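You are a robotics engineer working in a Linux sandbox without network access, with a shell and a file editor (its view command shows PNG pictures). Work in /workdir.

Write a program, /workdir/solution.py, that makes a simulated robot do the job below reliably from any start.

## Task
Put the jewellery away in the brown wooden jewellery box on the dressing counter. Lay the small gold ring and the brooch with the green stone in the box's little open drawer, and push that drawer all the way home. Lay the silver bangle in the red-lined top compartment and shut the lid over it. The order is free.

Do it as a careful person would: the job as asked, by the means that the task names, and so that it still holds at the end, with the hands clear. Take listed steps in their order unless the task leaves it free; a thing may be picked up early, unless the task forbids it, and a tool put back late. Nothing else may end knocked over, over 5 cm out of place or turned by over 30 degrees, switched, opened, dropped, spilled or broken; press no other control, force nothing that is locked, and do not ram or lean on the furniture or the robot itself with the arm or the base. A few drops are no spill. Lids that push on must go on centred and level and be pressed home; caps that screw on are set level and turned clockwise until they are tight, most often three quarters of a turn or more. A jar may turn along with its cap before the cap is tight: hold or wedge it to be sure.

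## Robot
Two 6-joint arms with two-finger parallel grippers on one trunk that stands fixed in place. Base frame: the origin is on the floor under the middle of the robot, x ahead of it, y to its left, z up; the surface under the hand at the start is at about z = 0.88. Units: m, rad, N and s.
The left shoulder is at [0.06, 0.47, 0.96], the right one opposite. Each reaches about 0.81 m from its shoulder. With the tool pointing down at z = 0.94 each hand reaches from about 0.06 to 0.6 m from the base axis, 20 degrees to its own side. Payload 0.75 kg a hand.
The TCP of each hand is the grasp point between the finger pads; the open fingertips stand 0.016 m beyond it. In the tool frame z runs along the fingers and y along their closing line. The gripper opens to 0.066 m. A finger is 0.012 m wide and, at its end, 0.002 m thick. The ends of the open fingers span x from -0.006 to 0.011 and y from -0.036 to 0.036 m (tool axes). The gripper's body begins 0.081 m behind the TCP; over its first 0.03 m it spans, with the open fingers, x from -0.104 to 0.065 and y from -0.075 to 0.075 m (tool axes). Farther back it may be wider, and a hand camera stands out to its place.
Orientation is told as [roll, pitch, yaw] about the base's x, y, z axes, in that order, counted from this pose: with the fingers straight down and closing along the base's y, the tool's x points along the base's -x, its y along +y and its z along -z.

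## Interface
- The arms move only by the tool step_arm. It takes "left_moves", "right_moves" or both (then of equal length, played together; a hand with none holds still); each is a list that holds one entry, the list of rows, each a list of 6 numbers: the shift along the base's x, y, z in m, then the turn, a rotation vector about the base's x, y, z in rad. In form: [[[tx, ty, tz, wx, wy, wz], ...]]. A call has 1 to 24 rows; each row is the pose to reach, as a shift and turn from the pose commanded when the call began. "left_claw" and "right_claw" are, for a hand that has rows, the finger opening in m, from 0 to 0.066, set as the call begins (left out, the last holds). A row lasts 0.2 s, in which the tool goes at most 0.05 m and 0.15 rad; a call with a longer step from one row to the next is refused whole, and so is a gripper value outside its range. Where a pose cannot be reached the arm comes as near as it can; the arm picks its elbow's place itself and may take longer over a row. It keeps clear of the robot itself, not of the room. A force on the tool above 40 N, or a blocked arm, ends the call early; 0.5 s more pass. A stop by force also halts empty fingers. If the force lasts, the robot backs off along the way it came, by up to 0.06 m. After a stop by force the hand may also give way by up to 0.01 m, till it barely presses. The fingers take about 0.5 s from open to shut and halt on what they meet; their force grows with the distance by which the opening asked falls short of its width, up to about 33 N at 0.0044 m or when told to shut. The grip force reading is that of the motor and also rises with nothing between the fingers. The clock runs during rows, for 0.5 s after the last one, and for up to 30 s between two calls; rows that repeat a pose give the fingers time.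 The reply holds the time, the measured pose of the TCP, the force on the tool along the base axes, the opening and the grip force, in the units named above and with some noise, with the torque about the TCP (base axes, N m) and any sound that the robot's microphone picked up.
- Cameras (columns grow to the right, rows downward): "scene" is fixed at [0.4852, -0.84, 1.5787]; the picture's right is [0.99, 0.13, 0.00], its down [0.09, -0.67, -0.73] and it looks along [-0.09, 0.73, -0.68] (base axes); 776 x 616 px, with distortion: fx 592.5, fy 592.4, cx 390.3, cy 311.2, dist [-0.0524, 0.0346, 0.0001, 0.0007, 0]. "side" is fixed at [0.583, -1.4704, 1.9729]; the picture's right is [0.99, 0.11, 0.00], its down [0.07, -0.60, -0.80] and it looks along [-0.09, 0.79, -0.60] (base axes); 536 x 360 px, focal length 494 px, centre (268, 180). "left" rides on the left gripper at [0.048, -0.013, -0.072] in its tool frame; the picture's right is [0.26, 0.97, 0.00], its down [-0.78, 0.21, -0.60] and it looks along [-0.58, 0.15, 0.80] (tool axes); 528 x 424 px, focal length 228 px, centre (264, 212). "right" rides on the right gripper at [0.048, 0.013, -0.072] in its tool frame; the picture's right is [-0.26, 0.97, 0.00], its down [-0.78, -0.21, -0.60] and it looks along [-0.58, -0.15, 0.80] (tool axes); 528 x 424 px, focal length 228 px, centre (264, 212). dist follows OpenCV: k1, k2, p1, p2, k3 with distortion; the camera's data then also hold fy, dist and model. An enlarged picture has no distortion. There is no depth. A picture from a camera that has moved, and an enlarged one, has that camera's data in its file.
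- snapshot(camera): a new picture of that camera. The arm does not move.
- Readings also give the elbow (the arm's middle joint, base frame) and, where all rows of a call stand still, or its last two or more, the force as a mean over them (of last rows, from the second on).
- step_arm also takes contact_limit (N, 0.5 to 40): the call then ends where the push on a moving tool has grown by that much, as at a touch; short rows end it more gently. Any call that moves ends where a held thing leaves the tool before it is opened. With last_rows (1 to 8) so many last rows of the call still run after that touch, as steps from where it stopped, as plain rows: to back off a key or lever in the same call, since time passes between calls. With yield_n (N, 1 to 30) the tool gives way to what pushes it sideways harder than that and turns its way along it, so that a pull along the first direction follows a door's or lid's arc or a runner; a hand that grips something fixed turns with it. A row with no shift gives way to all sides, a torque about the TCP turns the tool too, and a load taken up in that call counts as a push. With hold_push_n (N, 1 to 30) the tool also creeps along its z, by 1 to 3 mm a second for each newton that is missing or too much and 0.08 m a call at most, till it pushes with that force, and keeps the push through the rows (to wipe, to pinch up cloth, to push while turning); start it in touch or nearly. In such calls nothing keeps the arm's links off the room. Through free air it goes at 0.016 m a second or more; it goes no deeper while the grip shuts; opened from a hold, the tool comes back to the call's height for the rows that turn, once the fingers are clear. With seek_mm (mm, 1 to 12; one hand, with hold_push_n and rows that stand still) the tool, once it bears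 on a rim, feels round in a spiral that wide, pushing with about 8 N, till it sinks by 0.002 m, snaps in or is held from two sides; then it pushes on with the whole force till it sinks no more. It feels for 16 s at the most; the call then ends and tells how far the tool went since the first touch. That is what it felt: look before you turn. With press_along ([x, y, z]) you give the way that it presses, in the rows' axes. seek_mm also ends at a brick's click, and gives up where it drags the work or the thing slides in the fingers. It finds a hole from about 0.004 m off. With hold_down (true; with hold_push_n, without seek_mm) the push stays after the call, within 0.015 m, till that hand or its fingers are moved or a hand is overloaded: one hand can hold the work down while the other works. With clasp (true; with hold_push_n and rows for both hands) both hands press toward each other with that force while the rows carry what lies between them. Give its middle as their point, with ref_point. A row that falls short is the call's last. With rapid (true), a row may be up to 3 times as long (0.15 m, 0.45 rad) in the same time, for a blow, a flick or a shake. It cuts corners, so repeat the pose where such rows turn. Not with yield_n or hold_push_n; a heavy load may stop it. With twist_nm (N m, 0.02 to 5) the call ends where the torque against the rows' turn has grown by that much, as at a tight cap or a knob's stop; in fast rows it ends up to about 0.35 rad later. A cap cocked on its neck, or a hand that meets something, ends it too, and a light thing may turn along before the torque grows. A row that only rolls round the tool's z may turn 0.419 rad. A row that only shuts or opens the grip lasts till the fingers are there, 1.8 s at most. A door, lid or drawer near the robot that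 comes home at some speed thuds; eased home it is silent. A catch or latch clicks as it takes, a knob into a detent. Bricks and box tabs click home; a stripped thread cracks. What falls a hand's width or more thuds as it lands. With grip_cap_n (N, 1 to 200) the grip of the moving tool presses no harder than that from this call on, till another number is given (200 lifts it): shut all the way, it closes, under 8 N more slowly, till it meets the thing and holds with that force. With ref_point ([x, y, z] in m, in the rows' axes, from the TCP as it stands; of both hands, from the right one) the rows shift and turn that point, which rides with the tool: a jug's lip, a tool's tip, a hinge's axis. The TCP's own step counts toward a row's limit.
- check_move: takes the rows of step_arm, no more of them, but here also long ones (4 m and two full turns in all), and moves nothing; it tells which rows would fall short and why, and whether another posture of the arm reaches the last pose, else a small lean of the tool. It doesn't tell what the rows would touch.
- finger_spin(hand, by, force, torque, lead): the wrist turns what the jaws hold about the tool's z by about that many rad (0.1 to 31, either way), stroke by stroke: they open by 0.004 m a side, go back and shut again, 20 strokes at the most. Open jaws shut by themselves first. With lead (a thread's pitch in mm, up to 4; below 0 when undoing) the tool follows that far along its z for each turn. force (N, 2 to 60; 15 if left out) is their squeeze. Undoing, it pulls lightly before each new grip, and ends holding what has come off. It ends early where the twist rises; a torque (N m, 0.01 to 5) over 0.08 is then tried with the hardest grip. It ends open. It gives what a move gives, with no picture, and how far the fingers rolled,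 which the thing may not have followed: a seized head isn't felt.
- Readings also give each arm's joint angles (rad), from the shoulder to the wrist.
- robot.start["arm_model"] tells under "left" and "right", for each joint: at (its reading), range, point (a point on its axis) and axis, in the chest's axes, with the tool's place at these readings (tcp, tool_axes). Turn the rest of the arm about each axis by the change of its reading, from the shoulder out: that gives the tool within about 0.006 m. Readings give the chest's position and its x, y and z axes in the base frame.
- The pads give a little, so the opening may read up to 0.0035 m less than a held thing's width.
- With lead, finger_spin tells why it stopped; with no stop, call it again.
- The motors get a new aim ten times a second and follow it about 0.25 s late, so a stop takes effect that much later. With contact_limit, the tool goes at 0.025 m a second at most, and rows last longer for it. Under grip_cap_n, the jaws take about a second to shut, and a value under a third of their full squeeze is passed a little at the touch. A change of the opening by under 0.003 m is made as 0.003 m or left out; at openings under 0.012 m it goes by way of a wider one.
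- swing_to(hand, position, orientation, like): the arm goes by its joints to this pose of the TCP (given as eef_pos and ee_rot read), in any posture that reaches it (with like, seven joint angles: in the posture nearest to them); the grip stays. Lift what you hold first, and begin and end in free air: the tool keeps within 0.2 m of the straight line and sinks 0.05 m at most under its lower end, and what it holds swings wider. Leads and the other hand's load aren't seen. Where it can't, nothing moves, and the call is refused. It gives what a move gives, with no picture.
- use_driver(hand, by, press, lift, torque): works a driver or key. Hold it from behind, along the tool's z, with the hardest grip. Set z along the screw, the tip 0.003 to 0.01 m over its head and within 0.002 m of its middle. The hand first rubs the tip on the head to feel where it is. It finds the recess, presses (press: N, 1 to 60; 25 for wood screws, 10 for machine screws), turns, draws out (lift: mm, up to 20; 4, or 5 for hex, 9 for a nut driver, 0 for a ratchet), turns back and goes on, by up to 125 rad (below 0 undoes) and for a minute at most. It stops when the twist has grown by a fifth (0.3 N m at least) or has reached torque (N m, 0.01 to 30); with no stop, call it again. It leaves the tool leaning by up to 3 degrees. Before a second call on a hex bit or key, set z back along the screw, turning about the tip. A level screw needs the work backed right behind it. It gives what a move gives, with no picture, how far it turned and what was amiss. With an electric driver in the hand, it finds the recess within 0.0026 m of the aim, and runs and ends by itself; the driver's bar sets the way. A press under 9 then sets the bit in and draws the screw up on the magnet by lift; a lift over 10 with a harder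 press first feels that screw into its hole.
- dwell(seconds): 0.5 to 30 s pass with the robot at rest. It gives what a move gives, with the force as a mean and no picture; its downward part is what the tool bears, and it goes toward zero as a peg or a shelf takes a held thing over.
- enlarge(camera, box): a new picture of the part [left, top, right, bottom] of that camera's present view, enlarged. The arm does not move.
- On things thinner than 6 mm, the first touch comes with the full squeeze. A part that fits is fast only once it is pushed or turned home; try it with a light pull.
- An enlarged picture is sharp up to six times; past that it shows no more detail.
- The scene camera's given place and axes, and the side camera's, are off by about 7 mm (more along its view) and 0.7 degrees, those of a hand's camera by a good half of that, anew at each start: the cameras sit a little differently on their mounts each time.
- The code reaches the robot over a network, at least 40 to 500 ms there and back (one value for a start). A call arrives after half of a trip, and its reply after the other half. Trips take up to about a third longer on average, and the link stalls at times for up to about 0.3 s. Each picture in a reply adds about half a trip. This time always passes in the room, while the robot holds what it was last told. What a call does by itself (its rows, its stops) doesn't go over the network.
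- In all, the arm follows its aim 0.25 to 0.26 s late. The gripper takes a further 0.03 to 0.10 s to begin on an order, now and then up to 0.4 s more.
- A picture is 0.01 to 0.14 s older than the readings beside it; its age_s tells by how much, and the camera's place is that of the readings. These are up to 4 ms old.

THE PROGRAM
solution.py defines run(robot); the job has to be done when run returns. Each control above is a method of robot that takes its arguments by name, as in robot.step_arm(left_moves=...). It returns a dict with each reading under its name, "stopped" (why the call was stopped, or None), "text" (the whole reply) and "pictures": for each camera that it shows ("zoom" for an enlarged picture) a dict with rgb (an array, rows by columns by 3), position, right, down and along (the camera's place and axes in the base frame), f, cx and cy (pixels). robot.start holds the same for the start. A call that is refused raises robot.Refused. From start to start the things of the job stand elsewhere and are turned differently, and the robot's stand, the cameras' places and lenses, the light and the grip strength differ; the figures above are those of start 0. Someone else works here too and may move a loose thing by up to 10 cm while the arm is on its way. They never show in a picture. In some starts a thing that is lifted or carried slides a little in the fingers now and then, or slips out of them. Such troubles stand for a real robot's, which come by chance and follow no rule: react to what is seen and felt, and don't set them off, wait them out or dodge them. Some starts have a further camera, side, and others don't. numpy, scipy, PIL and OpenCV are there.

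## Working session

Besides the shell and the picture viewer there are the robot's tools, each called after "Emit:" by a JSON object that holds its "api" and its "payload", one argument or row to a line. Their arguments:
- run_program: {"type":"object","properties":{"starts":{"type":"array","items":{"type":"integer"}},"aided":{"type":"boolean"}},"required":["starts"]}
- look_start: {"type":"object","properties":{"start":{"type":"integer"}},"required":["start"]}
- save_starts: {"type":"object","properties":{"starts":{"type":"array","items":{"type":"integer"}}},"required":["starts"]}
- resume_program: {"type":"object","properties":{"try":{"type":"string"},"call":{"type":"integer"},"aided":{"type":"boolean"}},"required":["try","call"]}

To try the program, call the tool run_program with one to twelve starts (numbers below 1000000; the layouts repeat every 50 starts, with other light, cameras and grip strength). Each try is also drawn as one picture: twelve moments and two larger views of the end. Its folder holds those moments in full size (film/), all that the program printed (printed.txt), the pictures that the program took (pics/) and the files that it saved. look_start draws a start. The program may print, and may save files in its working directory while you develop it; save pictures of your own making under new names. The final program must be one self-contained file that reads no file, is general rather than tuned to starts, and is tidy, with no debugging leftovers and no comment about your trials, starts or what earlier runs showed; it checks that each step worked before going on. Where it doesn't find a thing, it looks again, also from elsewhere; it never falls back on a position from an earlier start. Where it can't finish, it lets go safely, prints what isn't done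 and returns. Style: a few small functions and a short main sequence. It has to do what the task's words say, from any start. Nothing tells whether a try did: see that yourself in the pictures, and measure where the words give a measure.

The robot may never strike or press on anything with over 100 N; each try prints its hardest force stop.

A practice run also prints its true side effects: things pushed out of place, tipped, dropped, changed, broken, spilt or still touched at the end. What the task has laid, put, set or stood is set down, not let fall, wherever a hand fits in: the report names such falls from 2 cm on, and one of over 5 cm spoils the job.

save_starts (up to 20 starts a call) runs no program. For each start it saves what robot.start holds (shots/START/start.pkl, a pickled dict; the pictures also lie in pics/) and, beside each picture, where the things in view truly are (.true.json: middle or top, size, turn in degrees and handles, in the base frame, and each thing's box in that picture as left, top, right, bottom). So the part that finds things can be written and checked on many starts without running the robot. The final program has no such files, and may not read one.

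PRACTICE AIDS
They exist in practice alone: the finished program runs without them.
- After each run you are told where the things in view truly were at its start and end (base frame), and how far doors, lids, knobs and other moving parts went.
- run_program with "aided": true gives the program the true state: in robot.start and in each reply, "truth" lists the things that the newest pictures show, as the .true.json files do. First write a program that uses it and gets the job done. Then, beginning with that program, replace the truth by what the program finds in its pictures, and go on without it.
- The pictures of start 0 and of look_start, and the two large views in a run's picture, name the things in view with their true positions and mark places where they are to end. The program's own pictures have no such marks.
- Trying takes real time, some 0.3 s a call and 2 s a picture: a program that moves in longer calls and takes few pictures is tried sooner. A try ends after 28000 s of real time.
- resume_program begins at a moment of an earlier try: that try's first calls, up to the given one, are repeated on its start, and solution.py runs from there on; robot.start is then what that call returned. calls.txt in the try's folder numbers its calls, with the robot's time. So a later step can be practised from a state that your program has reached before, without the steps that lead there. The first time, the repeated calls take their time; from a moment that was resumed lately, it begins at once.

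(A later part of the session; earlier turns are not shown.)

```bash
cd /workdir; cat src/50_arm.py
```

```text
# ---------------------------------------------------------------- the arms

UPPER_ARM, FOREARM = 0.30585, 0.3
TIP = np.array([0.0028, 0.0, 0.0155])
HAND = TIP + [0, 0, 0.1998]
DOWN = np.diag([-1.0, 1.0, -1.0])
FLANGE = about(1, np.pi / 2)
LOWEST = np.array([-2.0, -0.7, 0.4, -1.9, 0.35, -2.85])
HIGHEST = np.array([2.0, 1.35, 2.2, 1.9, 2.05, 2.85])
PARKED = np.array([0.9, -0.55, 1.85, 0, 1.7, 0])
# A joint rests short of its aim by its sag, and by its slack against the way it last went.
SAG = np.array([0, -0.021, -0.0055, 0, -0.0015, 0])
SLACK = np.array([0.002, 0.0175, 0.008, 0.0025, 0.003, 0.003])
SHOULDER_FRICTION = 4.5
# How much the error of the readings may change from one look to the next.
DRIFT = np.r_[np.full(6, 0.004), np.full(3, 0.0015)]
OPEN = 0.066
# Sections of a finger: way back from its tip, least and greatest x, inner and outer face from the pad.
FINGER = np.array([[0.0, -0.005, 0.005, 0.0, 0.0016],
                   [0.02, -0.012, 0.012, 0.002, 0.010],
                   [0.035, -0.018, 0.017, 0.003, 0.017],
                   [0.05, -0.024, 0.022, 0.0045, 0.022],
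                   [0.068, -0.031, 0.027, 0.006, 0.026],
                   [0.085, -0.031, 0.027, 0.0, 0.026]])


def forward(q):
    """Elbow, wrist and tip as seen from the shoulder, and the tool's axes, for joint angles."""
    upper = about(2, q[..., 0]) @ about(1, q[..., 1])
    fore = upper @ about(1, q[..., 2] - np.pi / 2)
    R = fore @ about(0, q[..., 3]) @ about(1, q[..., 4]) @ about(0, q[..., 5]) @ FLANGE
    elbow = UPPER_ARM * upper[..., 2]
    wrist = elbow + FOREARM * fore[..., 0]
    return elbow, wrist, wrist + R @ HAND, R


def point_arm(point, link):
    """The first three joints' angles that bring the end of a link on the elbow, given in the forearm's axes, to a point.

    Where that is out of reach, the link lines up with the upper arm.
    """
    (x, y, z), (ahead, aside, above) = np.moveaxis(point, -1, 0), np.moveaxis(link, -1, 0)
    out, length = np.sqrt(np.maximum(x * x + y * y - aside ** 2, 0)), np.hypot(ahead, above)
    bend = np.arccos(np.clip((out ** 2 + z * z - UPPER_ARM ** 2 - length ** 2) / (2 * UPPER_ARM * length), -1, 1))
    rise = np.arctan2(z, out) + np.arctan2(length * np.sin(bend), UPPER_ARM + length * np.cos(bend))
    return np.arctan2(y, x) - np.arctan2(aside, out), np.pi / 2 - rise, bend + np.arctan2(above, ahead)


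def inverse(p, R):
    """Joint angles for a pose as seen from the shoulder."""
    waist, shoulder, elbow = point_arm(p - R @ HAND, np.array([FOREARM, 0, 0]))
    M = about(1, np.pi / 2 - shoulder - elbow) @ about(2, -waist) @ R @ FLANGE.T
    return np.stack([waist, shoulder, elbow, np.arctan2(M[..., 1, 0], -M[..., 2, 0]),
                     np.arccos(np.clip(M[..., 0, 0], -1, 1)), np.arctan2(M[..., 0, 1], M[..., 0, 2])], -1)


def stiff_wristed(p, wrist):
    """Joint angles that bring the tip to p, as seen from the shoulder, with given angles of the wrist's three joints."""
    hand = about(0, wrist[..., 0]) @ about(1, wrist[..., 1]) @ about(0, wrist[..., 2]) @ FLANGE @ HAND
    return np.stack(np.broadcast_arrays(*point_arm(p, hand + [FOREARM, 0, 0]), *np.moveaxis(wrist, -1, 0)), -1)


def finger_points(opening, pitch):
    """Points on the corners of both fingers, from the tip, in the tool's axes: (2, n, 3)."""
    back = np.linspace(0, FINGER[-1, 0], int(FINGER[-1, 0] / pitch) + 1)
    least, most, inner, outer = (np.interp(back, FINGER[:, 0], column) for column in FINGER.T[1:])
    one = np.concatenate([np.c_[x, y + opening / 2, -back] for x in (least, most) for y in (inner, outer)])
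    return np.array([one, one * [1, -1, 1]])


def hand_balls(opening, pitch):
    """Balls that make up a hand: their middles, from the tip, in the tool's axes, and their radii."""
    fingers = finger_points(opening, pitch).reshape(-1, 3)
    groups = [(fingers, 0.0),
              (grid([-0.012, 0.008], np.linspace(-0.064, 0.064, 9), [-0.102]), 0.016),
              (grid([-0.022, 0.018], [-0.03, 0, 0.03], [-0.102]), 0.017),
              (grid([0.051], [-0.012, 0.012], [-0.098]), 0.017),
              (grid([-0.075, -0.098], [-0.011, 0.011], [-0.115, -0.138]), 0.019),
              (grid([0.0], [0.0], [-0.14, -0.175, -0.215]), 0.042)]
    return np.concatenate([g for g, _ in groups]), np.concatenate([np.full(len(g), r) for g, r in groups])


class Arm:
    """One arm. Its joint angles q and its base are the true ones, as far as the pictures have told them."""

    def __init__(self, robot, name):
        self.robot, self.name = robot, name
        self.side = 1 if name == "left" else -1
        self.shoulder = np.array([0.06, 0.47 * self.side, 0.96])
        self.rest = PARKED * [self.side, 1, 1, 1, 1, 1]
        self.forget()
        self.read(robot.start)
        self.aim, self.way, self.load, self.other, self.misses = self.reading, np.zeros(6), None, None, []
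        self.lens_given = np.array([0.0483, -0.0125 * self.side, -0.0729]) - TIP
        self.lens_axes = about(2, -0.2593 * self.side) @ about(1, -0.6397) @ about(2, np.pi / 2)
        self.lens, self.lens_share = self.lens_given, 0.5
        self.white = whiteness(robot.start["pictures"][name]["rgb"])
        self.find_lens(make_view(robot.start["pictures"][name], self.white))

    def forget(self):
        """Drop what was learnt of the readings' error: six joint angles and the base's place."""
        self.error, self.lag, self.knows_box = np.zeros(9), SAG, False
        self.spread = np.diag(np.r_[0.025, 0.02, 0.02, 0.06, 0.06, 0.06, 0.012, 0.012, 0.004] ** 2)

    @property
    def q(self):
        return self.reading + self.error[:6]

    @property
    def base(self):
        return self.shoulder + self.error[6:]

    @property
    def parked(self):
        return norm(self.q - self.rest) < 0.3

    def pose(self, q=None):
        _, _, p, R = forward(self.q if q is None else q)
        return self.base + p, R

    def joints(self, p, R):
        return inverse(p - self.base, R)

    def balls(self, q, opening, pitch):
        """Balls that make up the hand, its load and the forearm: their middles, radii and the margins they need."""
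        elbow, wrist, p, R = forward(q)
        hand, radii = hand_balls(opening, pitch)
        if self.load:
            hand, radii = np.r_[hand, self.load.rim()], np.r_[radii, 0 * self.load.rim()[:, 0]]
        margins = np.r_[np.clip(0.006 - 0.08 * hand[:, 2], 0.006, 0.02), np.full(8, 0.02)]
        forearm = wrist[..., None, :] + np.linspace(0.12, 1, 8)[:, None] * (elbow - wrist)[..., None, :]
        hand = p[..., None, :] + hand @ np.swapaxes(R, -1, -2)
        return self.base + np.concatenate([hand, forearm], -2), np.r_[radii, np.full(8, 0.04)], margins

    def read(self, reply):
        """Take in the readings. The bearing is the downward push, as told by the shoulder's torque beyond its friction."""
        R = Rotation.from_euler("xyz", reply[self.name + "_ee_rot"]).as_matrix() @ DOWN
        self.reading = inverse(reply[self.name + "_eef_pos"] + R @ TIP - self.shoulder, R)
        self.opening = reply[self.name + "_gripper_width"]
        self.force, lever = np.array(reply[self.name + "_contact_force"]), reply[self.name + "_eef_pos"] - self.shoulder
        moment = np.cross(lever, self.force) + reply[self.name + "_torque"]
        self.bearing = (-moment @ about(2, self.reading[0])[:, 1] - SHOULDER_FRICTION) / norm(lever[:2])

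    def reset_aim(self):
        """Command the present pose outright, if the robot allows it, so that the rows to come count from a known one."""
        _, _, p, R = forward(self.reading + self.lag)
        with suppress(self.robot.Refused):
            reply = self.robot.swing_to(hand=self.name, position=(self.shoulder + p - R @ TIP).tolist(),
                                        orientation=Rotation.from_matrix(R @ DOWN).as_euler("xyz").tolist())
            self.aim = self.reading + self.lag
            self.read(reply)

    def send(self, aims, **options):
        """Command joint angles, one set to a row."""
        for first in range(0, len(aims), 24):
            _, _, p, R = forward(np.r_[[self.aim], aims[first:first + 24]])
            p = p - R @ TIP
            rows = np.c_[p[1:] - p[0], Rotation.from_matrix(R[1:] @ R[0].T).as_rotvec()]
            reply = self.robot.step_arm(**{self.name + "_moves": [rows.tolist()]}, **options)
            self.aim = aims[first:first + 24][-1]
            self.read(reply)
            if reply["stopped"]:
                self.aim, self.way = self.reading, np.zeros(6)
                raise Trouble(f"the {self.name} arm was stopped: {reply['stopped']}")

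    def move(self, path, speed=1.0, learn=True):
        """Follow joint angles. The aim leads each joint by its friction and by the lag seen so far."""
        here, mark, aims = self.q, self.q, [self.aim]
        for q in path:
            moved = np.abs(q - mark) > 0.003
            self.way, mark = np.where(moved, np.sign(q - mark), self.way), np.where(moved, q, mark)
            lead = self.lag + SLACK * self.way - self.error[:6]
            aims.extend(np.linspace(here, q, 8) + lead)
            here = q
        _, _, p, R = forward(np.array(aims))
        turns = Rotation.from_matrix(R[1:] @ np.swapaxes(R[:-1], 1, 2)).magnitude()
        clock = np.r_[0, np.cumsum(np.maximum(norm(np.diff(p, axis=0)) / 0.045, turns / 0.14))] / speed
        ticks = np.linspace(0, clock[-1], int(clock[-1]) + 2)[1:]
        self.send(np.array([np.interp(ticks, clock, joint) for joint in np.transpose(aims)]).T)
        if norm(self.pose()[0] - self.pose(here)[0]) > 0.03:
            self.reset_aim()
            raise Trouble(f"the {self.name} arm fell short")
        if learn and self.bearing < 0:
            self.lag = np.clip(self.lag + 0.5 * (here - self.q), SAG - 0.025, SAG + 0.025)

    def go(self, p, R, within=0.003, tries=4):
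        """Go a short way to a pose and correct until the tip is within so much of it, or rests on something."""
        for _ in range(tries):
            self.move([self.joints(p, R)], 0.4)
            miss = norm((self.pose()[0] - p) * [1, 1, 0.6])
            if self.bearing > 0 and miss > 0.007:
                raise Trouble(f"something is in the {self.name} hand's way")
            if self.bearing > 0 or miss < within:
                break

    def lift(self, height):
        """Raise the tip straight up, or by the shoulder alone where that is out of reach."""
        p, R = self.pose()
        q = self.joints(p + height * UP, R)
        if np.minimum(q - LOWEST, HIGHEST - q).min() < -0.1:
            q = self.q - [0, height / norm((p - self.base)[:2]), 0, 0, 0, 0]
        self.move([q], 0.4, learn=False)

    def grip(self, opening):
        self.send(np.array([self.aim] * 2), **{self.name + "_claw": opening})

    def place_view(self, view, error):
        """A view of the hand camera put where it is for a given error of the readings."""
        _, _, p, R = forward(self.reading + error[:6])
        return replace(view, p=self.shoulder + error[6:] + p + R @ self.lens, R=R @ self.lens_axes)

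    def look(self, frame=None):
        """A view from the hand camera, or an enlarged part of it, with the fingers blanked out."""
        reply = self.robot.enlarge(camera=self.name, box=frame) if frame else self.robot.snapshot(camera=self.name)
        view = make_view(reply["pictures"]["zoom" if frame else self.name], self.white)
        R = view.R @ self.lens_axes.T
        self.reading = inverse(view.p - R @ self.lens_given - self.shoulder, R)
        if not frame and self.opening > OPEN - 0.002 and self.lens_share < 0.95:
            self.find_lens(view)
        on_hand = replace(view, p=self.lens, R=self.lens_axes)
        for finger in finger_points(self.opening, 0.017):
            hull = cv2.convexHull(on_hand.project(finger).astype(np.int32))
            cv2.fillConvexPoly(view.clear, hull, 0)
            cv2.polylines(view.clear, [hull], True, 0, int(view.f / 30))
        return self.place_view(view, self.error)

    def find_lens(self, view):
        """Learn where the camera sits on the hand from the edges of the dark, empty fingers. The best fit so far counts."""
        corners = np.array([[-0.0135, 0.0023, -0.0255], [-0.0049, 0, 0], [0.0049, 0, 0], [0.0049, 0.0015, 0],
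                            [0.0093, 0.0102, -0.0205]]) + [0, self.opening / 2, 0]
        lines = np.array([np.linspace(corners[a], corners[b], 16)[2:-2] for a, b in ((0, 1), (1, 2), (3, 4))])
        lines = np.concatenate([lines, lines[:, ::-1] * [1, -1, 1]])
        points, light = lines.reshape(-1, 3), np.exp(view.layers[..., 0])

        def aim(lens, points):
            return replace(view, p=lens, R=self.lens_axes).project(points)

        normals = np.gradient(aim(self.lens_given, lines), axis=1)[..., ::-1].reshape(-1, 2) * [1, -1]
        normals /= norm(normals)[:, None]

        def find_edges(lens, reach):
            pixels, offsets = aim(lens, points), np.arange(-reach - 2, reach + 2.1, 0.5)
            values = view.sample(light, pixels[:, None] + offsets[:, None] * normals[:, None])
            dark = ndimage.minimum_filter1d(values, 11, axis=1) < 65
            shift, height = strongest_steps(ndimage.gaussian_filter1d(values, 1.5, order=1, axis=1) * dark, offsets, reach)
            good = height > 6
            return points[good], (pixels + shift[:, None] * normals)[good], normals[good], len(good)

        trials = self.lens_given + grid(*[np.linspace(-0.014, 0.014, 21)] * 3)
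        bright = cv2.GaussianBlur(ramp(light, 45, 85), (0, 0), 2)
        outside, inside = (view.sample(bright, aim(trials[:, None], points) + step * normals) for step in (3, -3))
        rough = trials[(outside - inside).sum(1).argmax()]
        lens, _, share = refine(rough, np.eye(3) * 0.004 ** 2, aim, find_edges, (5, 4, 3))
        if share > self.lens_share:
            self.error[6:] -= self.knows_box * self.pose()[1] @ (lens - self.lens)
            self.lens, self.lens_share = lens, share

    def learn_height(self, point, doubt, height):
        """Correct the error of the readings by a point, seen from the hand, whose height is known. Returns where it then is."""
        p, R = self.pose()

        def carried(error):
            _, _, tip, axes = forward(self.reading + error[:6])
            return self.shoulder + error[6:] + tip + axes @ ((point - p) @ R)

        slopes = np.array([carried(self.error + 1e-5 * e)[2] - point[2] for e in np.eye(9)]) / 1e-5
        spread = self.spread + np.diag(DRIFT ** 2)
        gain = spread @ slopes / (slopes @ spread @ slopes + doubt ** 2)
        self.error, self.spread = self.error + gain * (height - point[2]), spread - np.outer(gain, slopes @ spread)
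        return carried(self.error)

    def see_box(self, view, box, others=()):
        """Fit the box to a view, and learn the error of the readings from it.

        It may be in one of the other states. Where it fits badly, it may have been shifted, or its lid may have fallen.
        """
        def unpack(state):
            return Box(*state[9:]), self.place_view(view, state[:9])

        def fit(box, play, reaches, doubt):
            spread = np.diag(np.r_[DRIFT, play] ** 2)
            spread[:9, :9] += self.spread
            state, spread, share = fit_outline(unpack, np.r_[self.error, box.state], spread, reaches)
            return share + overlap(*unpack(state)) - doubt, share, state, spread

        def best(fits):
            return max(fits, key=lambda fit: fit[0])[1:]

        tight, loose, wide = [0.002, 0.002, 0.02, 0.004, 0.02], [0.03, 0.03, 0.15, 0.01, 0.1], (80,) + NARROWING
        fits = [fit(box, tight, NARROWING if self.knows_box else wide, 0)]
        fits += [fit(other, tight, NARROWING, 0.08) for other in others]
        if best(fits)[0] < 0.7:
            fits += [fit(guess, loose, wide, 0.15) for guess in (box, *(others or [replace(box, lid=0.0)]))]
        share, state, spread = best(fits)
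        if share < 0.4:
            raise Trouble(f"the {self.name} hand does not see the box where it was")
        self.error, self.spread, self.knows_box = state[:9], spread[:9, :9], True
        return Box(*state[9:]).within_stops()
```

```bash
cd /workdir; cat src/80_steps.py
```

```text
# ---------------------------------------------------------------- handling the pieces

def travel(arm, room, q):
    arm.move(find_path(arm, room, q), 0.6 if arm.load else 1.0, learn=False)


def view_from(arm, room, target, distances, favourite):
    travel(arm, room, viewpoint(arm, room, target, distances, favourite))
    arm.grip(OPEN)
    return arm.look()


def touch_down(arm, p, R):
    """Lower the tip in small steps to the surface near p. Returns where that is."""
    arm.go(p + 0.013 * UP, R)
    for height in np.arange(0.01, -0.025, -0.003):
        before = arm.pose()[0][2] - p[2]
        arm.move([arm.joints(p + height * UP, R)], learn=False)
        reached = arm.pose()[0][2] - p[2]
        if before - reached < 0.0015 and reached - height > (0.0015 if arm.bearing > 0 else 0.007):
            arm.move([arm.q], learn=False)
            return p + reached * UP
        if reached < -0.015:
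            break
    raise Trouble("the fingers met nothing")


def sight(view, kind, place, reach, least):
    """Where a piece rests, near a place and at its height, or None where nothing has the least likeness."""
    found = spot_piece(view, kind, place + kind.half * UP, (reach, reach))
    found = [spot for score, spot in found if score > least and norm((spot - place)[:2]) < reach]
    return found[0] - kind.half * UP if found else None


def locate(arm, view, kind, place, reach, least):
    """Like sight, but the piece's apparent size first tells the arm how high its hand truly is."""
    seen = sight(view, kind, place, reach, least)
    if seen is None:
        return None
    seen = arm.learn_height(*range_piece(view, kind, seen), place[2])
    return sight(arm.place_view(view, arm.error), kind, np.r_[seen[:2], place[2]], reach, least)


def check_hold(arm):
    if not arm.load.kind.fits(arm.opening):
        raise Trouble(f"the {arm.load.kind.name} is not in the hand")


def pick_up(arm, kind, middle, axes, aside):
    """Shut the fingers on a piece that lies at a pose and lift it. Its middle comes to be so far aside of them."""
    p, R = arm.pose()
    arm.grip(0.0)
    if not kind.fits(arm.opening):
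        arm.grip(kind.width + SPARE)
        raise Trouble(f"the fingers missed the {kind.name}")
    arm.load = Load(kind, (middle - p) @ R * [1, 0, 1] + [0, aside, 0], R.T @ axes)
    arm.lift(HOVER)
    check_hold(arm)


def take(arm, room, kind, place, middle, R):
    """Pick a piece up from about a place. The hand follows it by sight all the way down, and feels for the surface."""
    def tip():
        return resting_tip(kind, place, R, middle)

    def follow():
        seen = locate(arm, arm.look(), kind, place, 0.025, 0.22)
        if seen is None:
            raise Trouble(f"the {kind.name} is not where it was")
        return seen

    arm.grip(kind.width + SPARE)
    travel(arm, room, arm.joints(tip() + HOVER * UP, R))
    place = follow()
    arm.misses.append(R[:, 1])
    for _ in range(3):
        arm.go(tip() + 0.018 * UP, R, 0.002)
        before, place = place, follow()
        if norm(place - before) < 0.004:
            break
    for _ in range(4):
        if abs(place[2] - COUNTER - DRAWER_RIM) < 0.001:
            arm.go(tip() - 0.002 * UP, R, 0.002)
        else:
            place = place + touch_down(arm, tip(), R) - tip()
        seen = sight(arm.look(), kind, place, 0.018, 0.22)
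        place = place if seen is None else seen
        off = np.abs((tip() - arm.pose()[0]) @ R)
        if off[0] < 0.003 + 0.1 * kind.offset and off[1] < 0.0045:
            break
        arm.lift(0.016)
    else:
        raise Trouble(f"the fingers do not get round the {kind.name}")
    pick_up(arm, kind, place + kind.half * UP, np.eye(3), middle[1])
    arm.misses.clear()


def take_on_edge(arm, room, kind, middle, axes):
    """Pick up a piece that leans or stands on its edge, across its level diameter."""
    flip, pitch, aside = grid([0, np.pi], TILTS, [0, 0.002, 0.004]).T
    heading = about(2, np.arctan2(-axes[0, 1], axes[1, 1]))
    R = heading @ about(2, flip) @ about(1, pitch) @ DOWN
    p = middle + 0.007 * R[..., 2] + aside[:, None] * heading[:, 0]
    best = cheapest(rate(arm, room, p, R, kind.width + SPARE) + (pitch / 0.5) ** 2 + 1000 * aside, f"take the {kind.name}")
    p, R = p[best], R[best]
    arm.grip(kind.width + SPARE)
    travel(arm, room, arm.joints(p + HOVER * UP, R))
    for height in (0.025, 0.012, 0):
        arm.go(p + height * UP, R, 0.002)
    pick_up(arm, kind, middle, axes, 0)


def check_load(arm, view):
    """See how the piece sits in the fingers, in case it has slid."""
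    check_hold(arm)
    load = arm.load
    own = replace(view, p=(arm.lens - load.middle) @ load.axes, R=load.axes.T @ arm.lens_axes)
    seen = sight(own, load.kind, -load.kind.half * UP, 0.015, 0.25)
    if seen is not None:
        load.middle = load.middle + load.axes @ (seen * [1, 1, 0]) * [1, 0, 1]


def let_go(arm):
    width, arm.load = max(arm.load.kind.width, arm.opening), None
    arm.grip(width + RELEASE)
    arm.lift(HIGH)


def set_on_counter(arm, room, places):
    """Set the piece in the hand down on one of the places. Returns that place."""
    place, R, askew = choose_laying(arm, room, places)
    p = resting_tip(arm.load.kind, place, R, arm.load.middle, askew)
    travel(arm, room, arm.joints(p + HOVER * UP, R))
    touch_down(arm, p, R)
    let_go(arm)
    return place


def lay_in_box(arm, room, places):
    """Lower the piece in the hand to one of the places, finding the box anew on the way. Returns that place."""
    place, R, askew = choose_laying(arm, room, places)
    local = room.box.local(place)

    def tip():
        return resting_tip(arm.load.kind, room.box.world(local), R, arm.load.middle, askew)

    travel(arm, room, arm.joints(tip() + HIGH * UP, R))
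    for height in (HOVER + 0.005, 0.018):
        view = arm.look()
        check_load(arm, view)
        before, room.box = room.box, arm.see_box(view, room.box)
        if (np.abs(room.box.state - before.state) > [0.02, 0.02, 0.15, 0.01, 0.2]).any():
            raise Trouble("the box is not as it was")
        arm.go(tip() + height * UP, R, 0.0015)
    arm.go(tip() + 0.006 * UP, R, 0.0025, 2)
    check_hold(arm)
    let_go(arm)
    return room.box.world(local)


# ---------------------------------------------------------------- shutting the box

STRADDLE, RUN_UP = 0.046, 0.007
# Where the drawer may be pushed: on the knob's end, or on its face beside the knob.
PUSH_SPOTS = np.r_[[KNOB_END], grid([FRONT], [-0.055, -0.03, 0.03, 0.055], [0.028])]


def astride_lid(box, angle, across, R):
    """Where the tip is when the lid's edge, at that angle, leans on the front finger: on its very end when nearly shut."""
    edge = box.world(HINGE + np.stack(np.broadcast_arrays(0.1015 * np.cos(angle), across, 0.1015 * np.sin(angle)), -1))
    forth = R[..., 1] * np.sign(R[..., 1] @ box.axes[:, 0])[..., None]
    return edge + np.interp(angle, [0, 0.2, 0.6, 1], [0.004, 0.012, 0.012, 0.017]) * R[..., 2] - STRADDLE / 2 * forth


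def choose_lid_hold(arms, room):
    """The arm, the place across the lid and the tool's axes for the whole swing."""
    box, across = room.box, np.array([-0.05, 0, 0.05])[:, None]
    lean, side, pitch = grid(np.radians([22, 30, 37]), [-np.pi / 2, np.pi / 2], TILTS).T
    R = box.axes @ about(1, lean) @ about(2, side) @ about(1, pitch) @ DOWN
    costs = 15 * np.abs(across) + (pitch / 0.6) ** 2 + ((lean - 0.45) / 0.2) ** 2
    for angle in np.linspace(box.lid, 0.25, 3):
        p = astride_lid(box, angle, across, R)
        costs = costs + np.array([rate(arm, room.having(replace(box, lid=0)), p, np.broadcast_to(R, p.shape + (3,)), STRADDLE)
                                  for arm in arms])
    which, place, best = cheapest(costs, "shut the lid")
    return arms[which], across[place, 0], R[best]


def lower_lid(arm, room, across, R):
    """Swing the lid down between the fingers: the rear one pushes it, and the front one keeps it from falling."""
    box = room.box
    start = astride_lid(box, box.lid - 0.13, across, R)
    arm.grip(STRADDLE)
    travel(arm, room, arm.joints(start - 0.045 * R[:, 2], R))
    arm.go(start - 0.03 * R[:, 2], R)
    arm.go(start, R, tries=2)
    path = [astride_lid(box, angle, across, R) for angle in np.linspace(box.lid - 0.13, 0.03, 14)]
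    arm.move([arm.joints(p, R) for p in path], 0.15, learn=False)
    arm.move([arm.joints(arm.pose()[0] + box.axes @ [0.012, 0, -0.004], R)], 0.04, learn=False)
    room.box = replace(box, lid=0.0)
    arm.lift(HOVER)


def at_drawer(box, out, spot, R):
    """Where the tip of the shut fingers is as their side touches a spot of the drawer, when that is so far out."""
    forth = box.axes[:, 0]
    thickness = np.abs(forth @ R) @ [0.008, 0.0055, 0]
    return box.world(spot + [out, 0, 0]) + 0.008 * R[..., 2] + thickness[..., None] * forth


def choose_stroke(arm, room, start, end):
    """The cost of pushing the drawer from so far out to so far, and that stroke: its end, spot, first and last axes."""
    box, spots, R = room.box, PUSH_SPOTS[:None if end else 1, None], TURNS.reshape(-1, 3, 3)
    starts, ends = (rate(arm, room.having(replace(box, drawer=out - KNOB)), at_drawer(box, out, spots, R),
                         np.broadcast_to(R, (len(spots),) + R.shape), 0)
                    + 15 * np.abs(spots[..., 1]) + 2 * (box.axes[:, 0] @ R)[:, 0] ** 2 + 1 + R[:, 2, 2]
                    for out in (start + RUN_UP, end))
    spot = (starts.min(1) + ends.min(1)).argmin()
    last = (ends[spot] + 0.5 * np.minimum(starts[spot], 5)).argmin()
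    costs = starts[spot] + (Rotation.from_matrix(R @ R[last].T).magnitude() / 0.4) ** 2
    return costs.min() + ends[spot, last], (end, PUSH_SPOTS[spot], R[costs.argmin()], R[last])


def choose_hold_down(arm, room):
    """The cost of holding the box down, and how: the point on the shut lid and the tool's axes."""
    spots = grid([-0.028, 0, 0.028], np.linspace(-0.06, 0.06, 5), [LID_TOP])
    toward = np.arctan2(*(room.box.world(0 * UP) - arm.base)[1::-1])
    yaw, lean, spin = grid(toward + np.radians([-40, -20, 0, 20, 40]), np.radians(np.arange(0, 76, 12.5)), YAWS[::3]).T
    R = about(2, yaw) @ about(1, -lean) @ about(2, spin) @ DOWN
    p = room.box.world(spots)[:, None] + 0.005 * np.sin(lean)[:, None] * UP
    costs = rate(arm, room, p + 0.01 * UP, np.broadcast_to(R, p.shape + (3,)), 0) + 0.5 * lean ** 2
    costs += np.abs(spots[:, None]) @ [15, 35, 0]
    spot, best = np.unravel_index(costs.argmin(), costs.shape)
    return costs.min(), (p[spot, best], R[best])


def choose_shutting(arms, room):
    """The arm that pushes the drawer, its strokes, and how the other one holds the box."""
    box, options = room.box, []
    stops = [box.drawer, 0.025, 0] if box.drawer > 0.035 else [box.drawer, 0]
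    for arm in arms:
        costs, strokes = zip(*[choose_stroke(arm, room, start, end) for start, end in zip(stops, stops[1:])])
        postures = np.array([arm.joints(at_drawer(box, end, spot, R), R) for end, spot, _, R in strokes])
        more, hold = choose_hold_down(arm.other, room.shared_with(arm, postures))
        options.append((sum(costs) + more, arm, strokes, hold))
    return options[cheapest(np.array([option[0] for option in options]), "shut the drawer")[0]][1:]


def hold_down(arm, room, p, R):
    """Press the lid home with the shut fingers and keep pressing, so that the box cannot slide."""
    arm.grip(0.0)
    travel(arm, room, arm.joints(p + HOVER * UP, R))
    touch_down(arm, p, R)
    arm.send(np.array([arm.aim] * 12), hold_push_n=14, press_along=[0, 0, -1], hold_down=True)


def press_home(arm, home, R, way):
    """Push on in small steps till the tip falls behind its aim or the force rises, or the tip is well past home."""
    felt = []
    for depth in np.arange(-0.008, 0.017, 0.002):
        arm.move([arm.joints(home + depth * way, R)], learn=False)
        reached = (arm.pose()[0] - home) @ way
        felt.append([depth - reached, -arm.force @ way])
        lag, push = felt[-1] - np.median(felt, 0)
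        if reached > 0.006 or lag > 0.007 or reached > -0.004 and (lag > 0.004 or push > 6.5):
            return


def push_drawer(arm, room, end, spot, first, last):
    """Push the drawer in till it is so far out. The last stroke feels for the stop."""
    def tip(out, R):
        return at_drawer(room.box, out, spot, R)

    arm.grip(0.0)
    travel(arm, room, arm.joints(tip(room.box.drawer + RUN_UP, first) - 0.05 * first[:, 2], first))
    with suppress(Trouble):  # from so near, the drawer may not stand out against the counter's wooden front
        room.box = arm.see_box(arm.look(), room.box)
    outs = np.linspace(room.box.drawer + RUN_UP, max(end, 0.01), 5)
    turns = turn(np.linspace(0, 1, 5)[:, None] * Rotation.from_matrix(last @ first.T).as_rotvec()) @ first
    for back in (0.022, 0):
        arm.go(tip(outs[0], first) - back * first[:, 2], first)
    arm.move([arm.joints(tip(out, R), R) for out, R in zip(outs, turns)], 0.1, learn=False)
    if not end:
        press_home(arm, tip(0, last), last, -room.box.axes[:, 0])
    room.box = replace(room.box, drawer=end)
    arm.move([arm.joints(tip(end + RUN_UP, last) - back * last[:, 2], last) for back in (0, 0.05)], 0.4, learn=False)
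```

```bash
cd /workdir; cat src/90_main.py; cat devsol.py; cat drops.py; cat dsum.py
```

```text
# ---------------------------------------------------------------- the job

PIECES = (BANGLE, BROOCH, RING)


def candidates(view, box, kind, around, taken):
    """Where a piece may lie near a point, on the counter or in or on the box: [(score, place), ...], best first."""
    found = []
    for height in (0.002, DRAWER_FLOOR, DRAWER_RIM, LID_TOP if box.covered else TOP_FLOOR):
        if height < 0.005 or box.distance(around) < 0.1:
            for score, spot in spot_piece(view, kind, np.r_[around[:2], COUNTER + height + kind.half], (0.13, 0.13)):
                rests = abs(box.height_under(spot, kind.radius - 0.004) - height) < 0.004
                if rests and all(norm(spot - box.world(other)) > 0.02 for other in taken):
                    found.append((score * (0.8 if height == DRAWER_RIM else 1), spot - kind.half * UP))
    return sorted(found, key=lambda pair: -pair[0])


class Job:
    """What is known: the room, where loose pieces were last seen, where any fell, and where in the box the others lie."""

    def __init__(self, robot):
        self.robot, self.arms = robot, [Arm(robot, "right"), Arm(robot, "left")]
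        self.arms[0].other, self.arms[1].other = self.arms[::-1]
        self.room, self.loose, self.fallen, self.laid, self.upset = None, {}, {}, {}, False

    def park(self, arm):
        if not arm.parked:
            arm.move(find_path(arm, self.room, arm.rest) if self.room else [arm.rest], learn=False)

    def fixed_views(self):
        """Views from the fixed cameras. The arms may hide something, so they are parked now here and now there."""
        for swing in (PARKED[0], 0.4):
            for arm in self.arms:
                arm.rest[0] = swing * arm.side
                self.park(arm)
            for camera in ("scene", "side"):
                if camera in self.robot.start["pictures"]:
                    yield make_view(self.robot.snapshot(camera=camera)["pictures"][camera])

    def survey(self):
        """Find the box, and at first the counter's edge, with a fixed camera."""
        for view in self.fixed_views():
            if self.room:
                likes = [self.room.box, *self.room.box.variants()]
                fits = [fit_box(view, guess) for like in likes for guess in (like, search_box(view, like, 0.61))]
                box, share = fits[np.argmax([share + 0.05 * (number < 2) for number, (_, share) in enumerate(fits)])]
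            else:
                box, share = fit_box(view, search_box(view, Box(0, 0, 0), np.pi))
            if share > 0.45:
                self.room = self.room.having(box) if self.room else Room(view, box)
                return
        raise Trouble("the box is not to be seen")

    def inspect_box(self, arm):
        box = self.room.box
        view = view_from(arm, self.room, box.world([0.05, 0, 0.035]), (0.25, 0.32, 0.39), box.axes @ [0.25, 0, 0.97])
        self.room.box = arm.see_box(view, box, box.variants())
        return arm.place_view(view, arm.error)

    def use(self, arm):
        """Get the other arm out of the way, and let this one learn where it is."""
        self.park(arm.other)
        if not arm.knows_box:
            self.inspect_box(arm)

    def leads(self, kind):
        """Places worth a close look for a piece: where it was, what the fixed camera takes for jewellery, the rest."""
        if kind in self.loose:
            yield self.loose[kind]
        view, middle = next(self.fixed_views()), np.array([0.47, 0, COUNTER + 0.007])
        found = [pair for other in PIECES if other not in self.laid
                 for pair in spot_piece(view, other, middle, (0.25, 0.65), 0.0015)[:3]]
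        yield from (spot for _, spot in sorted(found, key=lambda pair: -pair[0]))
        yield self.room.box.world([0, 0, 0])
        yield from grid(self.room.front + np.array([0.12, 0.28]), [-0.4, -0.2, 0, 0.2, 0.4], [COUNTER])

    def arm_for(self, place):
        """The arm that is nearer to a place, ready for use."""
        arm = min(self.arms, key=lambda arm: norm(arm.base - place) + 0.15 * arm.parked)
        self.use(arm)
        return arm

    def look_at(self, arm, place):
        if norm(self.room.box.local(place)[:2] - [0.03, 0]) < 0.09:
            return self.inspect_box(arm)
        toward = (arm.base - place) * [0.5, 0.5, 0] + UP
        return view_from(arm, self.room, place, (0.2, 0.26, 0.34), toward / norm(toward))

    def look_down(self, arm, place):
        view = view_from(arm, self.room, place, (0.2, 0.26), UP)
        if self.room.box.distance(place) < 0.06:
            with suppress(Trouble):
                self.room.box = arm.see_box(view, self.room.box)
        return arm.place_view(view, arm.error)

    def set_aside(self, arm):
        kind = arm.load.kind
        others = [place for other, place in self.loose.items() if other is not kind]
        self.loose[kind] = set_on_counter(arm, self.room, staging_places(self.room, [arm], others))

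    def lay_flat(self, kind):
        """Look straight down round the place where a piece fell. If it leans or stands there, set it down flat."""
        for place in self.fallen[kind] + 0.08 * np.r_[[0 * UP], circle(5)]:
            arm = self.arm_for(place)
            view = self.look_down(arm, place)
            if pose := spot_on_edge(view, self.room, kind, place):
                view = self.look_down(arm, pose[0])
                pose = spot_on_edge(view, self.room, kind, pose[0])
            flat = candidates(view, self.room.box, kind, place, self.laid.values())
            if flat and flat[0][0] > 0.5:
                self.loose[kind] = flat[0][1]
                return
            if pose and pose[1][2, 2] < 0.87:
                take_on_edge(arm, self.room, kind, *pose)
                self.set_aside(arm)
                self.fallen[kind] = self.loose[kind]
                return

    def find(self, kind):
        """Look with a hand till a piece is seen in an enlarged picture, noting others that lie about. Returns the view."""
        visited = []
        for lead in self.leads(kind):
            if any(norm(lead - other) < 0.08 for other in visited[1:]):
                continue
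            visited.append(lead)
            arm = self.arm_for(lead)
            view = self.look_at(arm, lead)
            found = {other: candidates(view, self.room.box, other, lead, self.laid.values())
                     for other in PIECES if other not in self.laid}
            seen = {other: pairs[0][1] for other, pairs in found.items() if pairs and pairs[0][0] > 0.7}
            for _, place in found[kind][:3]:
                seen[kind] = locate(arm, arm.look(view.frame(place, kind.radius + 0.025)), kind, place, 0.012, 0.4)
                if seen[kind] is not None:
                    self.loose.update(seen)
                    self.room.flatten(seen)
                    return arm.place_view(view, arm.error)
        raise Trouble(f"the {kind.name} is not to be seen")

    def stow(self, kind):
        """Bring a piece into the box, by way of the counter if need be, and see it lying there."""
        for _ in range(4):
            if kind in self.fallen and kind is not BANGLE:
                self.lay_flat(kind)
            view, room = self.find(kind), self.room
            if is_home(room.box, kind, self.loose[kind]):
                self.laid[kind] = room.box.local(self.loose.pop(kind))
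                return
            others = [place for other, place in self.loose.items() if other is not kind]
            arm, middle, R, spot = choose_grip(self.arms, room, kind, self.loose[kind], view, homes(room.box, kind, self.laid), others)
            self.use(arm)
            take(arm, room, kind, self.loose[kind], middle, R)
            self.fallen.pop(kind, None)
            places = homes(room.box, kind, self.laid) if spot is None else spot[None]
            self.loose[kind] = (lay_in_box if places[0, 2] > COUNTER else set_on_counter)(arm, room, places)
        raise Trouble(f"the {kind.name} does not get into the box")

    def shut_lid(self):
        if self.room.box.lid > 0.35:
            arm, *how = choose_lid_hold(self.arms, self.room)
            self.use(arm)
            lower_lid(arm, self.room, *how)
            self.inspect_box(arm)
        if self.room.box.lid > 0.35:
            raise Trouble("the lid is still open")

    def box_is_shut(self):
        """Look at the drawer and the lid with the hand that is nearer to the box's front."""
        arm = min(self.arms, key=lambda arm: norm(arm.base - self.room.box.world([0.25, 0, 0])))
        self.park(arm.other)
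        view, box = self.inspect_box(arm), self.room.box
        if box.drawer < 0.012:
            box.drawer = max(drawer_by_knob(view, box), 0)
        return box.drawer < 0.0025 and box.covered

    def shut_drawer(self):
        """One hand pushes the drawer while the other holds the box down by its lid."""
        if self.box_is_shut():
            return
        for arm in sorted(self.arms, key=lambda arm: arm.parked):
            self.use(arm)
        arm, strokes, hold = choose_shutting(self.arms, self.room)
        self.park(arm)
        hold_down(arm.other, self.room, *hold)
        for stroke in strokes:
            push_drawer(arm, self.room, *stroke)
        arm.other.reset_aim()
        arm.other.lift(HOVER)
        if not self.box_is_shut():
            raise Trouble("the drawer or the lid is not home")

    def back_off(self):
        """Raise the hands, and set down on the counter what one of them still holds."""
        for arm in self.arms:
            if not arm.parked:
                arm.reset_aim()
                arm.lift(HOVER)
            if arm.load and arm.opening < 0.003:
                self.loose[arm.load.kind] = self.fallen[arm.load.kind] = np.r_[arm.pose()[0][:2], COUNTER]
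                arm.load = None
            if arm.load:
                self.set_aside(arm)

    def attempt(self, step):
        """Do a step, after a trouble again from a fresh look. Tells whether it was done."""
        for number in range(8):
            try:
                if self.upset:
                    self.back_off()
                if self.upset or not self.room:
                    self.survey()
                if number in (2, 4, 6):
                    for arm in self.arms:
                        arm.forget()
                step()
                self.upset = False
                return True
            except (Trouble, self.robot.Refused) as trouble:
                self.upset = True
                print(f"Trouble: {trouble}.")
        return False

    def withdraw(self):
        if any(arm.load for arm in self.arms):
            raise Trouble("a hand is not empty")
        for arm in self.arms:
            self.park(arm)


def run(robot):
    job = Job(robot)
    steps = {"lay the bangle in the top": partial(job.stow, BANGLE),
             "shut the lid": job.shut_lid,
             "lay the brooch in the drawer": partial(job.stow, BROOCH),
             "lay the ring in the drawer": partial(job.stow, RING),
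             "shut the drawer": job.shut_drawer}
    for arm in job.arms:
        arm.reset_aim()
    undone = [name for name, step in steps.items() if not job.attempt(step)]
    job.attempt(job.withdraw)
    print("Not done: " + "; ".join(undone) + "." if undone else "The jewellery is put away.")
import sys,shutil,importlib.util,pickle,glob; sys.path.insert(0,'/workdir')
import dev,traceback,numpy as np
def load(path):
    sp=importlib.util.spec_from_file_location('sol',path);m=importlib.util.module_from_spec(sp);sys.modules['sol']=m;sp.loader.exec_module(m);return m
def resume(sol,r):
    """resume.txt, first line: RUN FILE [ARM KIND | fell KIND x y]. The Job is loaded; it starts as after a trouble"""
    run,f,*more=open('/workdir/resume.txt').readline().split()
    job=pickle.load(open(f'/workdir/runs/{run}/{f}.pkl','rb'))
    r.start=dict(r.start,pictures={'scene':None})
    K={k.name:k for k in sol.PIECES}
    job.loose={K[k.name]:v for k,v in job.loose.items()};job.laid={K[k.name]:v for k,v in job.laid.items()}
    job.fallen={K[k.name]:v for k,v in getattr(job,'fallen',{}).items()};job.upset=True
    for o in(job,*job.arms): o.robot=r
    for a in job.arms: a.read(r.start);a.aim=a.reading;a.load=None
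    if more and more[0]=='fell': job.fallen[K[more[1]]]=job.loose[K[more[1]]]=job.room.box.world([float(more[2])/1e3,float(more[3])/1e3,0])
    elif more: [a for a in job.arms if a.name==more[0]][0].load=sol.Load(K[more[1]],np.zeros(3),np.eye(3))
    stow=sol.Job.stow;sol.Job.stow=lambda j,k:k in j.laid or stow(j,k)
    sol.Job.__new__=lambda c,*a:job;sol.Job.__init__=lambda *a:None
DROPS=None
def run(robot):
    shutil.copy('/workdir/sol.py','sol_used.py');sol=load('sol_used.py');r=dev.Logged(robot)
    load_trace=importlib.util.spec_from_file_location('tr','/workdir/tracer.py');t=importlib.util.module_from_spec(load_trace);load_trace.loader.exec_module(t)
    out=open('trace.txt','w');t.install(sol,r,out)
    if DROPS is not None:
        import drops;drops.install(sol,r,out,**DROPS)
    try:
        if robot.start.get('clock',9)>1: resume(sol,r)
        sol.run(r)
    except Exception: print(traceback.format_exc()[-900:])
"""dev only: open the fingers on the way to the box, to practise the recovery"""
import numpy as np,pickle
def install(sol,r,out,most=1,patience=3,finish=True,kinds=('bangle','brooch','ring'),modes=(.3,.5,.2)):
    rng=np.random.default_rng(int(abs(r.start['right_eef_pos'][0]*1e4+r.start['left_eef_pos'][1]*7e4)));count={}
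    def log(*a): print('%3d %5.1f'%(r.n,r.last['clock']),*a,file=out,flush=True)
    travel=sol.travel;goal={};choose=sol.choose_laying
    def choose2(arm,room,places):
        v=choose(arm,room,places);goal['home']=min(abs(v[0][2]-.891),abs(v[0][2]-.919))<.002;return v
    def travel2(arm,room,q):
        if not(arm.load and goal.pop('home',0) and count.get(arm.load.kind,0)<most and arm.load.kind.name in kinds): return travel(arm,room,q)
        kind=arm.load.kind;count[kind]=count.get(kind,0)+1
        path=np.r_[[arm.q],sol.find_path(arm,room,q)];path=np.array([np.interp(np.linspace(0,len(path)-1,400),range(len(path)),k) for k in path.T]).T
        p,R=arm.pose(path);l=room.box.local(p+R@arm.load.middle)
        d=np.maximum(np.abs(l[:,0])-.048,np.abs(l[:,1])-.08) if kind is sol.BANGLE else np.maximum(np.abs(l[:,0]-.08)-.0285,np.abs(l[:,1])-.072)
        mode=rng.choice(3,p=modes);s=rng.uniform(-.6,1)*kind.radius
        i=[399,max(np.argmax(d<s),10),rng.integers(40,399)][mode]
        arm.move(path[:i][::-1][::8][::-1],.6,learn=False);arm.grip(kind.width+.006);log('DROP',kind.name,'mode',mode,(l[i]*1e3).round())
        r.dwell(seconds=1);arm.grip(0.);raise sol.Trouble('dropped')
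    sol.travel=travel2;sol.choose_laying=choose2
    stow=sol.Job.stow
    def stow2(job,kind):
        if kind is sol.BANGLE and 'bangle' not in kinds: job.laid[kind]=np.array([0,0,.039]);return
        return stow(job,kind)
    sol.Job.stow=stow2
    if not finish: sol.Job.shut_drawer=lambda job:None
    def landed(job):
        T=r.truth;b=T.get('jewellery box')
        if not b: return []
        box=sol.Box(*b['centre'][:2],np.radians(b['yaw']-90))
        return [(k,(box.local(np.array(T[k]['centre']))*1e3).round().astype(int).tolist(),T[k].get('tilt')) for k in('bangle','brooch','ring') if k in T]
    def attempt(job,step):
        bad=0
        while bad<patience:
            try:
                if job.upset: job.back_off()
                if job.upset or not job.room: job.survey()
                if job.upset:
                    for o in(job,*job.arms): o.robot=None
                    pickle.dump(job,open('st_%03d.pkl'%r.n,'wb'))
                    for o in(job,*job.arms): o.robot=r
                    log('LANDED',*landed(job))
                step();job.upset=False;return True
            except (sol.Trouble,r.Refused) as t:
                job.upset=True;bad=0 if str(t)=='dropped' else bad+1
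                if str(t)!='dropped': log('STATE',str(t)[:60],*landed(job));print('Trouble',str(t)[:50])
        return False
    sol.Job.attempt=attempt
import sys,glob,re
for d in sorted(glob.glob(f'runs/{sys.argv[1]}_*'),key=lambda d:int(d.split('start')[1])):
    print(d[5:]);k=None
    for l in open(d+'/trace.txt'):
        w=l.split()
        if len(w)<3: continue
        if w[2]=='DROP': k=w[3];print('  ',w[0],' '.join(w[3:]),end=' -> ')
        elif w[2]=='LANDED' and k: print(w[0],re.findall(r"\('%s', (.*?)\)"%k,l));k=None
        elif w[2]=='STATE': print('     !',w[0],l.split('STATE')[1].split('(')[0].strip())
        elif 'took on edge' in l: print('     +',w[0],'took on edge')
```

```bash
cd /workdir; python dsum.py 031; grep -v ' mv ' runs/031_start50/trace.txt | awk '$1>=300 && $1<=345' | cut -c1-220
```

```text
031_start50
   30 bangle mode 1 [ 33. 48. 106.] -> 37 ['[23, 36, 60], 34']
     ! 117 the bangle is not to be seen
     ! 197 the bangle is not to be seen
     ! 279 the bangle is not to be seen
   316 brooch mode 0 [76. 28. 71.] -> 322 ['[77, 31, 14], 0']
     ! 330 no hand can take the brooch
   364 ring mode 0 [ 75. -20. 71.] -> 370 ['[75, -16, 14], 0']
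031_start53
   66 bangle mode 2 [106. 129. 69.] -> 73 ['[99, 132, 4], 0']
   139 brooch mode 1 [70. 85. 97.] -> 145 ['[65, 92, 3], 0']
   211 ring mode 1 [ 58. 78. 103.] -> 217 ['[312, 430, 11], 135']
     ! 267 the fingers missed the ring
     ! 338 the ring is not to be seen
     ! 409 the ring is not to be seen
031_start55
   30 bangle mode 1 [ 42. -103. 100.] -> 36 ['[42, -124, 4], 180']
   101 brooch mode 2 [ 141. -222. 92.] -> 107 ['[129, -225, 12], 34']
     ! 130 the fingers met nothing
     ! 157 the fingers missed the brooch
   223 ring mode 1 [ 91. -74. 96.] -> 230 ['[90, -116, 3], 0']
031_start58
   31 bangle mode 1 [ 23. 93. 104.] -> 38 ['[14, 146, 4], 180']
   133 brooch mode 2 [-96. 46. 76.] -> 139 ['[-268, 309, 7], 0']
   213 ring mode 0 [ 76. -20. 71.] -> 219 ['[75, -23, 14], 0']
031_start61
   70 bangle mode 1 [-75. -28. 238.] -> 76 ['[-379, -78, -43], 180']
     ! 146 the bangle is not to be seen
     ! 221 the bangle is not to be seen
     ! 297 the bangle is not to be seen
   353 brooch mode 2 [ 35. 1. 113.] -> 359 ['[32, 1, 81], 0']
   452 ring mode 0 [80. 20. 69.] -> 458 ['[79, 18, 14], 0']
031_start63
   72 bangle mode 1 [ 48. -18. 110.] -> 78 ['[24, -12, 60], 35']
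     ! 149 the bangle is not to be seen
     ! 224 the bangle is not to be seen
     ! 297 the bangle is not to be seen
     ! 405 the brooch is not to be seen
     ! 467 the brooch is not to be seen
     ! 528 the brooch is not to be seen
   598 ring mode 0 [76. 28. 69.] -> 604 ['[78, 28, 14], 0']
     ! 659 the drawer or the lid is not home
031_start68
   79 bangle mode 0 [ 0. 28. 105.] -> 86 ['[-1, 29, 43], 0']
   155 brooch mode 0 [ 80. -28. 71.] -> 161 ['[78, -32, 14], 0']
   222 ring mode 1 [50. 10. 95.] -> 228 ['[49, 7, 81], 0']
     ! 257 the left hand does not see the box where it was
     ! 278 the ring is not where it was
031_start72
   71 bangle mode 1 [ 53. -93. 107.] -> 77 ['[86, -180, 4], 180']
   178 brooch mode 0 [76. 28. 71.] -> 185 ['[78, 25, 14], 0']
   250 ring mode 2 [ 35. -146. 45.] -> 257 ['[32, -144, 3], 0']
031_start75
   61 bangle mode 1 [ 30. 72. 110.] -> 68 ['[46, 133, 4], 180']
   135 brooch mode 0 [ 76. -28. 74.] -> 141 ['[77, -29, 14], 0']
   172 ring mode 1 [ 51. 81. 106.] -> 178 ['[-9, 281, 22], 74']
031_start80
   65 bangle mode 2 [-167. 70. 128.] -> 72 ['[-193, 51, 4], 0']
     ! 182 the brooch is not where it was
   210 brooch mode 1 [ 48. -29. 102.] -> 216 ['[46, -28, 81], 0']
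   312 ring mode 1 [ 49. -1. 102.] -> 318 ['[46, -1, 81], 0']
301 542.6   sight brooch [0.8 0.1 0. ] [(1.0, [556, -370, 885])] T [ 553. -352.  887.] tilt 0 
301 542.6   height -0.4 -> -0.1 moved [0.1 0.1 0.4]
301 542.6   sight brooch [-0.5 -0.4  0. ] [(1.0, [556, -370, 885])] T [ 553. -352.  887.] tilt 0 
303 544.1   sight brooch [-0.   0.3  0. ] [(1.0, [556, -370, 885])] T [ 553. -352.  887.] tilt 0 
303 544.1   height 0.2 -> 0.0 moved [-0.  -0.  -0.2]
303 544.1   sight brooch [-0.1 -0.2  0. ] [(1.0, [556, -370, 885])] T [ 553. -352.  887.] tilt 0 
311 552.2   touch off -0.5
312 552.2   sight brooch [1.5 1.  0. ] [(0.99, [557, -369, 884])] T [ 553. -352.  887.] tilt 0 
313 554.0     grip 0.0333 32.8
314 555.5 took [-0.   0.  -1.6] 0.0333
314 555.5 LAY right [374.6 -55.8 891. ] local [76. 28. 11.] (yaw 45 roll 0 pitch -15) askew 7
316 562.2 DROP brooch mode 0 [76. 28. 71.]
318 565.2     grip 0.0 19.3
318 565.2 TROUBLE in lay_in_box dropped
322 571.7 survey [411.7  17.9] yaw 223.5 drawer 58.8 lid 0.2 [0.95, 0.95, 0.8, 0.8, 0.18, 0.16, 0.79, 0.79, 0.23, 0.17, 0.72, 0.72, 0.24, 0.24, 0.69, 0.69, 0.3, 0.28, 0.95, 0.95, 0.38, 0.38] T [396.  30.] 224.0 0.0596 5.
322 571.7 LANDED ('bangle', [17, 35, 58], 30) ('brooch', [77, 31, 14], 0) ('ring', [161, 433, 7], 0)
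326 587.1   see_box r [0.66, 0.72, 0.72] dtip [ 2.5 -0.9 -1.3] [411.4  17.9] yaw 223.1 drawer 57.8 lid 0.5 T [396.  30.] 224.0 0.0596 5.6
326 587.1   edge brooch at [74.7 30.9] cam [ 90.9  43.7 196.7] None T [77.3 31.1 14. ] 0 -171.0
326 587.1   cand brooch [(0.99, [377, -61, 891]), (0.06, [366, 56, 958])] T [362. -46. 894.]
329 591.3   see_box r [0.69, 0.54, 0.08, 0.72, 0.14, 0.45, 0.08, 0.49, 0.09, 0.68, 0.12, 0.82, 0.7, 0.22, 0.83, 0.21, 0.56, 0.2, 0.62, 0.2, 0.82, 0.19] dtip [-0.1  0.1  1. ] [415.1  14.6] yaw 223.3 drawer 7.2 lid 4.0 T [
329 591.3   cand bangle [] T [408.  -7. 938.]
329 591.3   cand brooch [(0.98, [380, -61, 882])] T [362. -46. 894.]
329 591.3   cand ring [(0.12, [386, -66, 882]), (0.06, [327, 74, 882])] T [ 581. -393.  887.]
330 591.3   sight brooch [-0.3  0.   0. ] [(1.0, [380, -61, 885])] T [362. -46. 894.] tilt 0 
330 591.3   height 17.3 -> 10.1 moved [-1.4 -0.9 -7.2]
330 591.3   sight brooch [ 1.8 -0.1  0. ] [(1.0, [378, -62, 885])] T [362. -46. 894.] tilt 0 
330 591.3 TROUBLE in cheapest no hand can take the brooch
330 591.3 STATE no hand can take the brooch ('bangle', [17, 35, 58], 30) ('brooch', [77, 31, 14], 0) ('ring', [161, 433, 7], 0)
335 611.9 survey [411.8  17.9] yaw 223.6 drawer 58.8 lid 0.0 [0.8, 0.8, 0.79, 0.8, 0.18, 0.16, 0.79, 0.79, 0.23, 0.16, 0.7, 0.7, 0.24, 0.24, 0.69, 0.69, 0.29, 0.28, 0.94, 0.95, 0.38, 0.38] T [396.  30.] 224.0 0.0596 5.6
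335 611.9 LANDED ('bangle', [17, 35, 58], 30) ('brooch', [77, 31, 14], 0) ('ring', [161, 433, 7], 0)
339 627.4   see_box r [0.66, 0.68, 0.67] dtip [-0.5  2.7  1.2] [411.8  17.4] yaw 223.6 drawer 57.3 lid 0.1 T [396.  30.] 224.0 0.0596 5.6
339 627.4   edge brooch at [74.9 29.7] cam [ 93.9  39.1 201.3] None T [77.3 31.1 14. ] 0 -171.0
339 627.4   cand brooch [(0.98, [375, -59, 891])] T [362. -46. 894.]
342 631.6   see_box r [0.71, 0.62, 0.08, 0.66, 0.15, 0.46, 0.09, 0.5, 0.08, 0.71, 0.13] dtip [-1.6  0.2  3.7] [412.4  17.5] yaw 223.7 drawer 58.0 lid 0.3 T [396.  30.] 224.0 0.0596 5.6
342 631.6   cand bangle [(0.1, [293, 19, 958])] T [408.  -7. 938.]
342 631.6   cand brooch [(0.99, [376, -58, 891]), (0.05, [365, 60, 958])] T [362. -46. 894.]
342 631.6   cand ring [(0.12, [380, -63, 891]), (0.07, [323, 77, 882])] T [ 581. -393.  887.]
343 631.6   sight brooch [-0.3  0.4  0. ] [(1.0, [375, -57, 894])] T [362. -46. 894.] tilt 0 
343 631.6   height 7.4 -> 4.3 moved [-0.5 -0.6 -3. ]
343 631.6   sight brooch [1.  0.5 0. ] [(1.0, [374, -58, 894])] T [362. -46. 894.] tilt 0 
```

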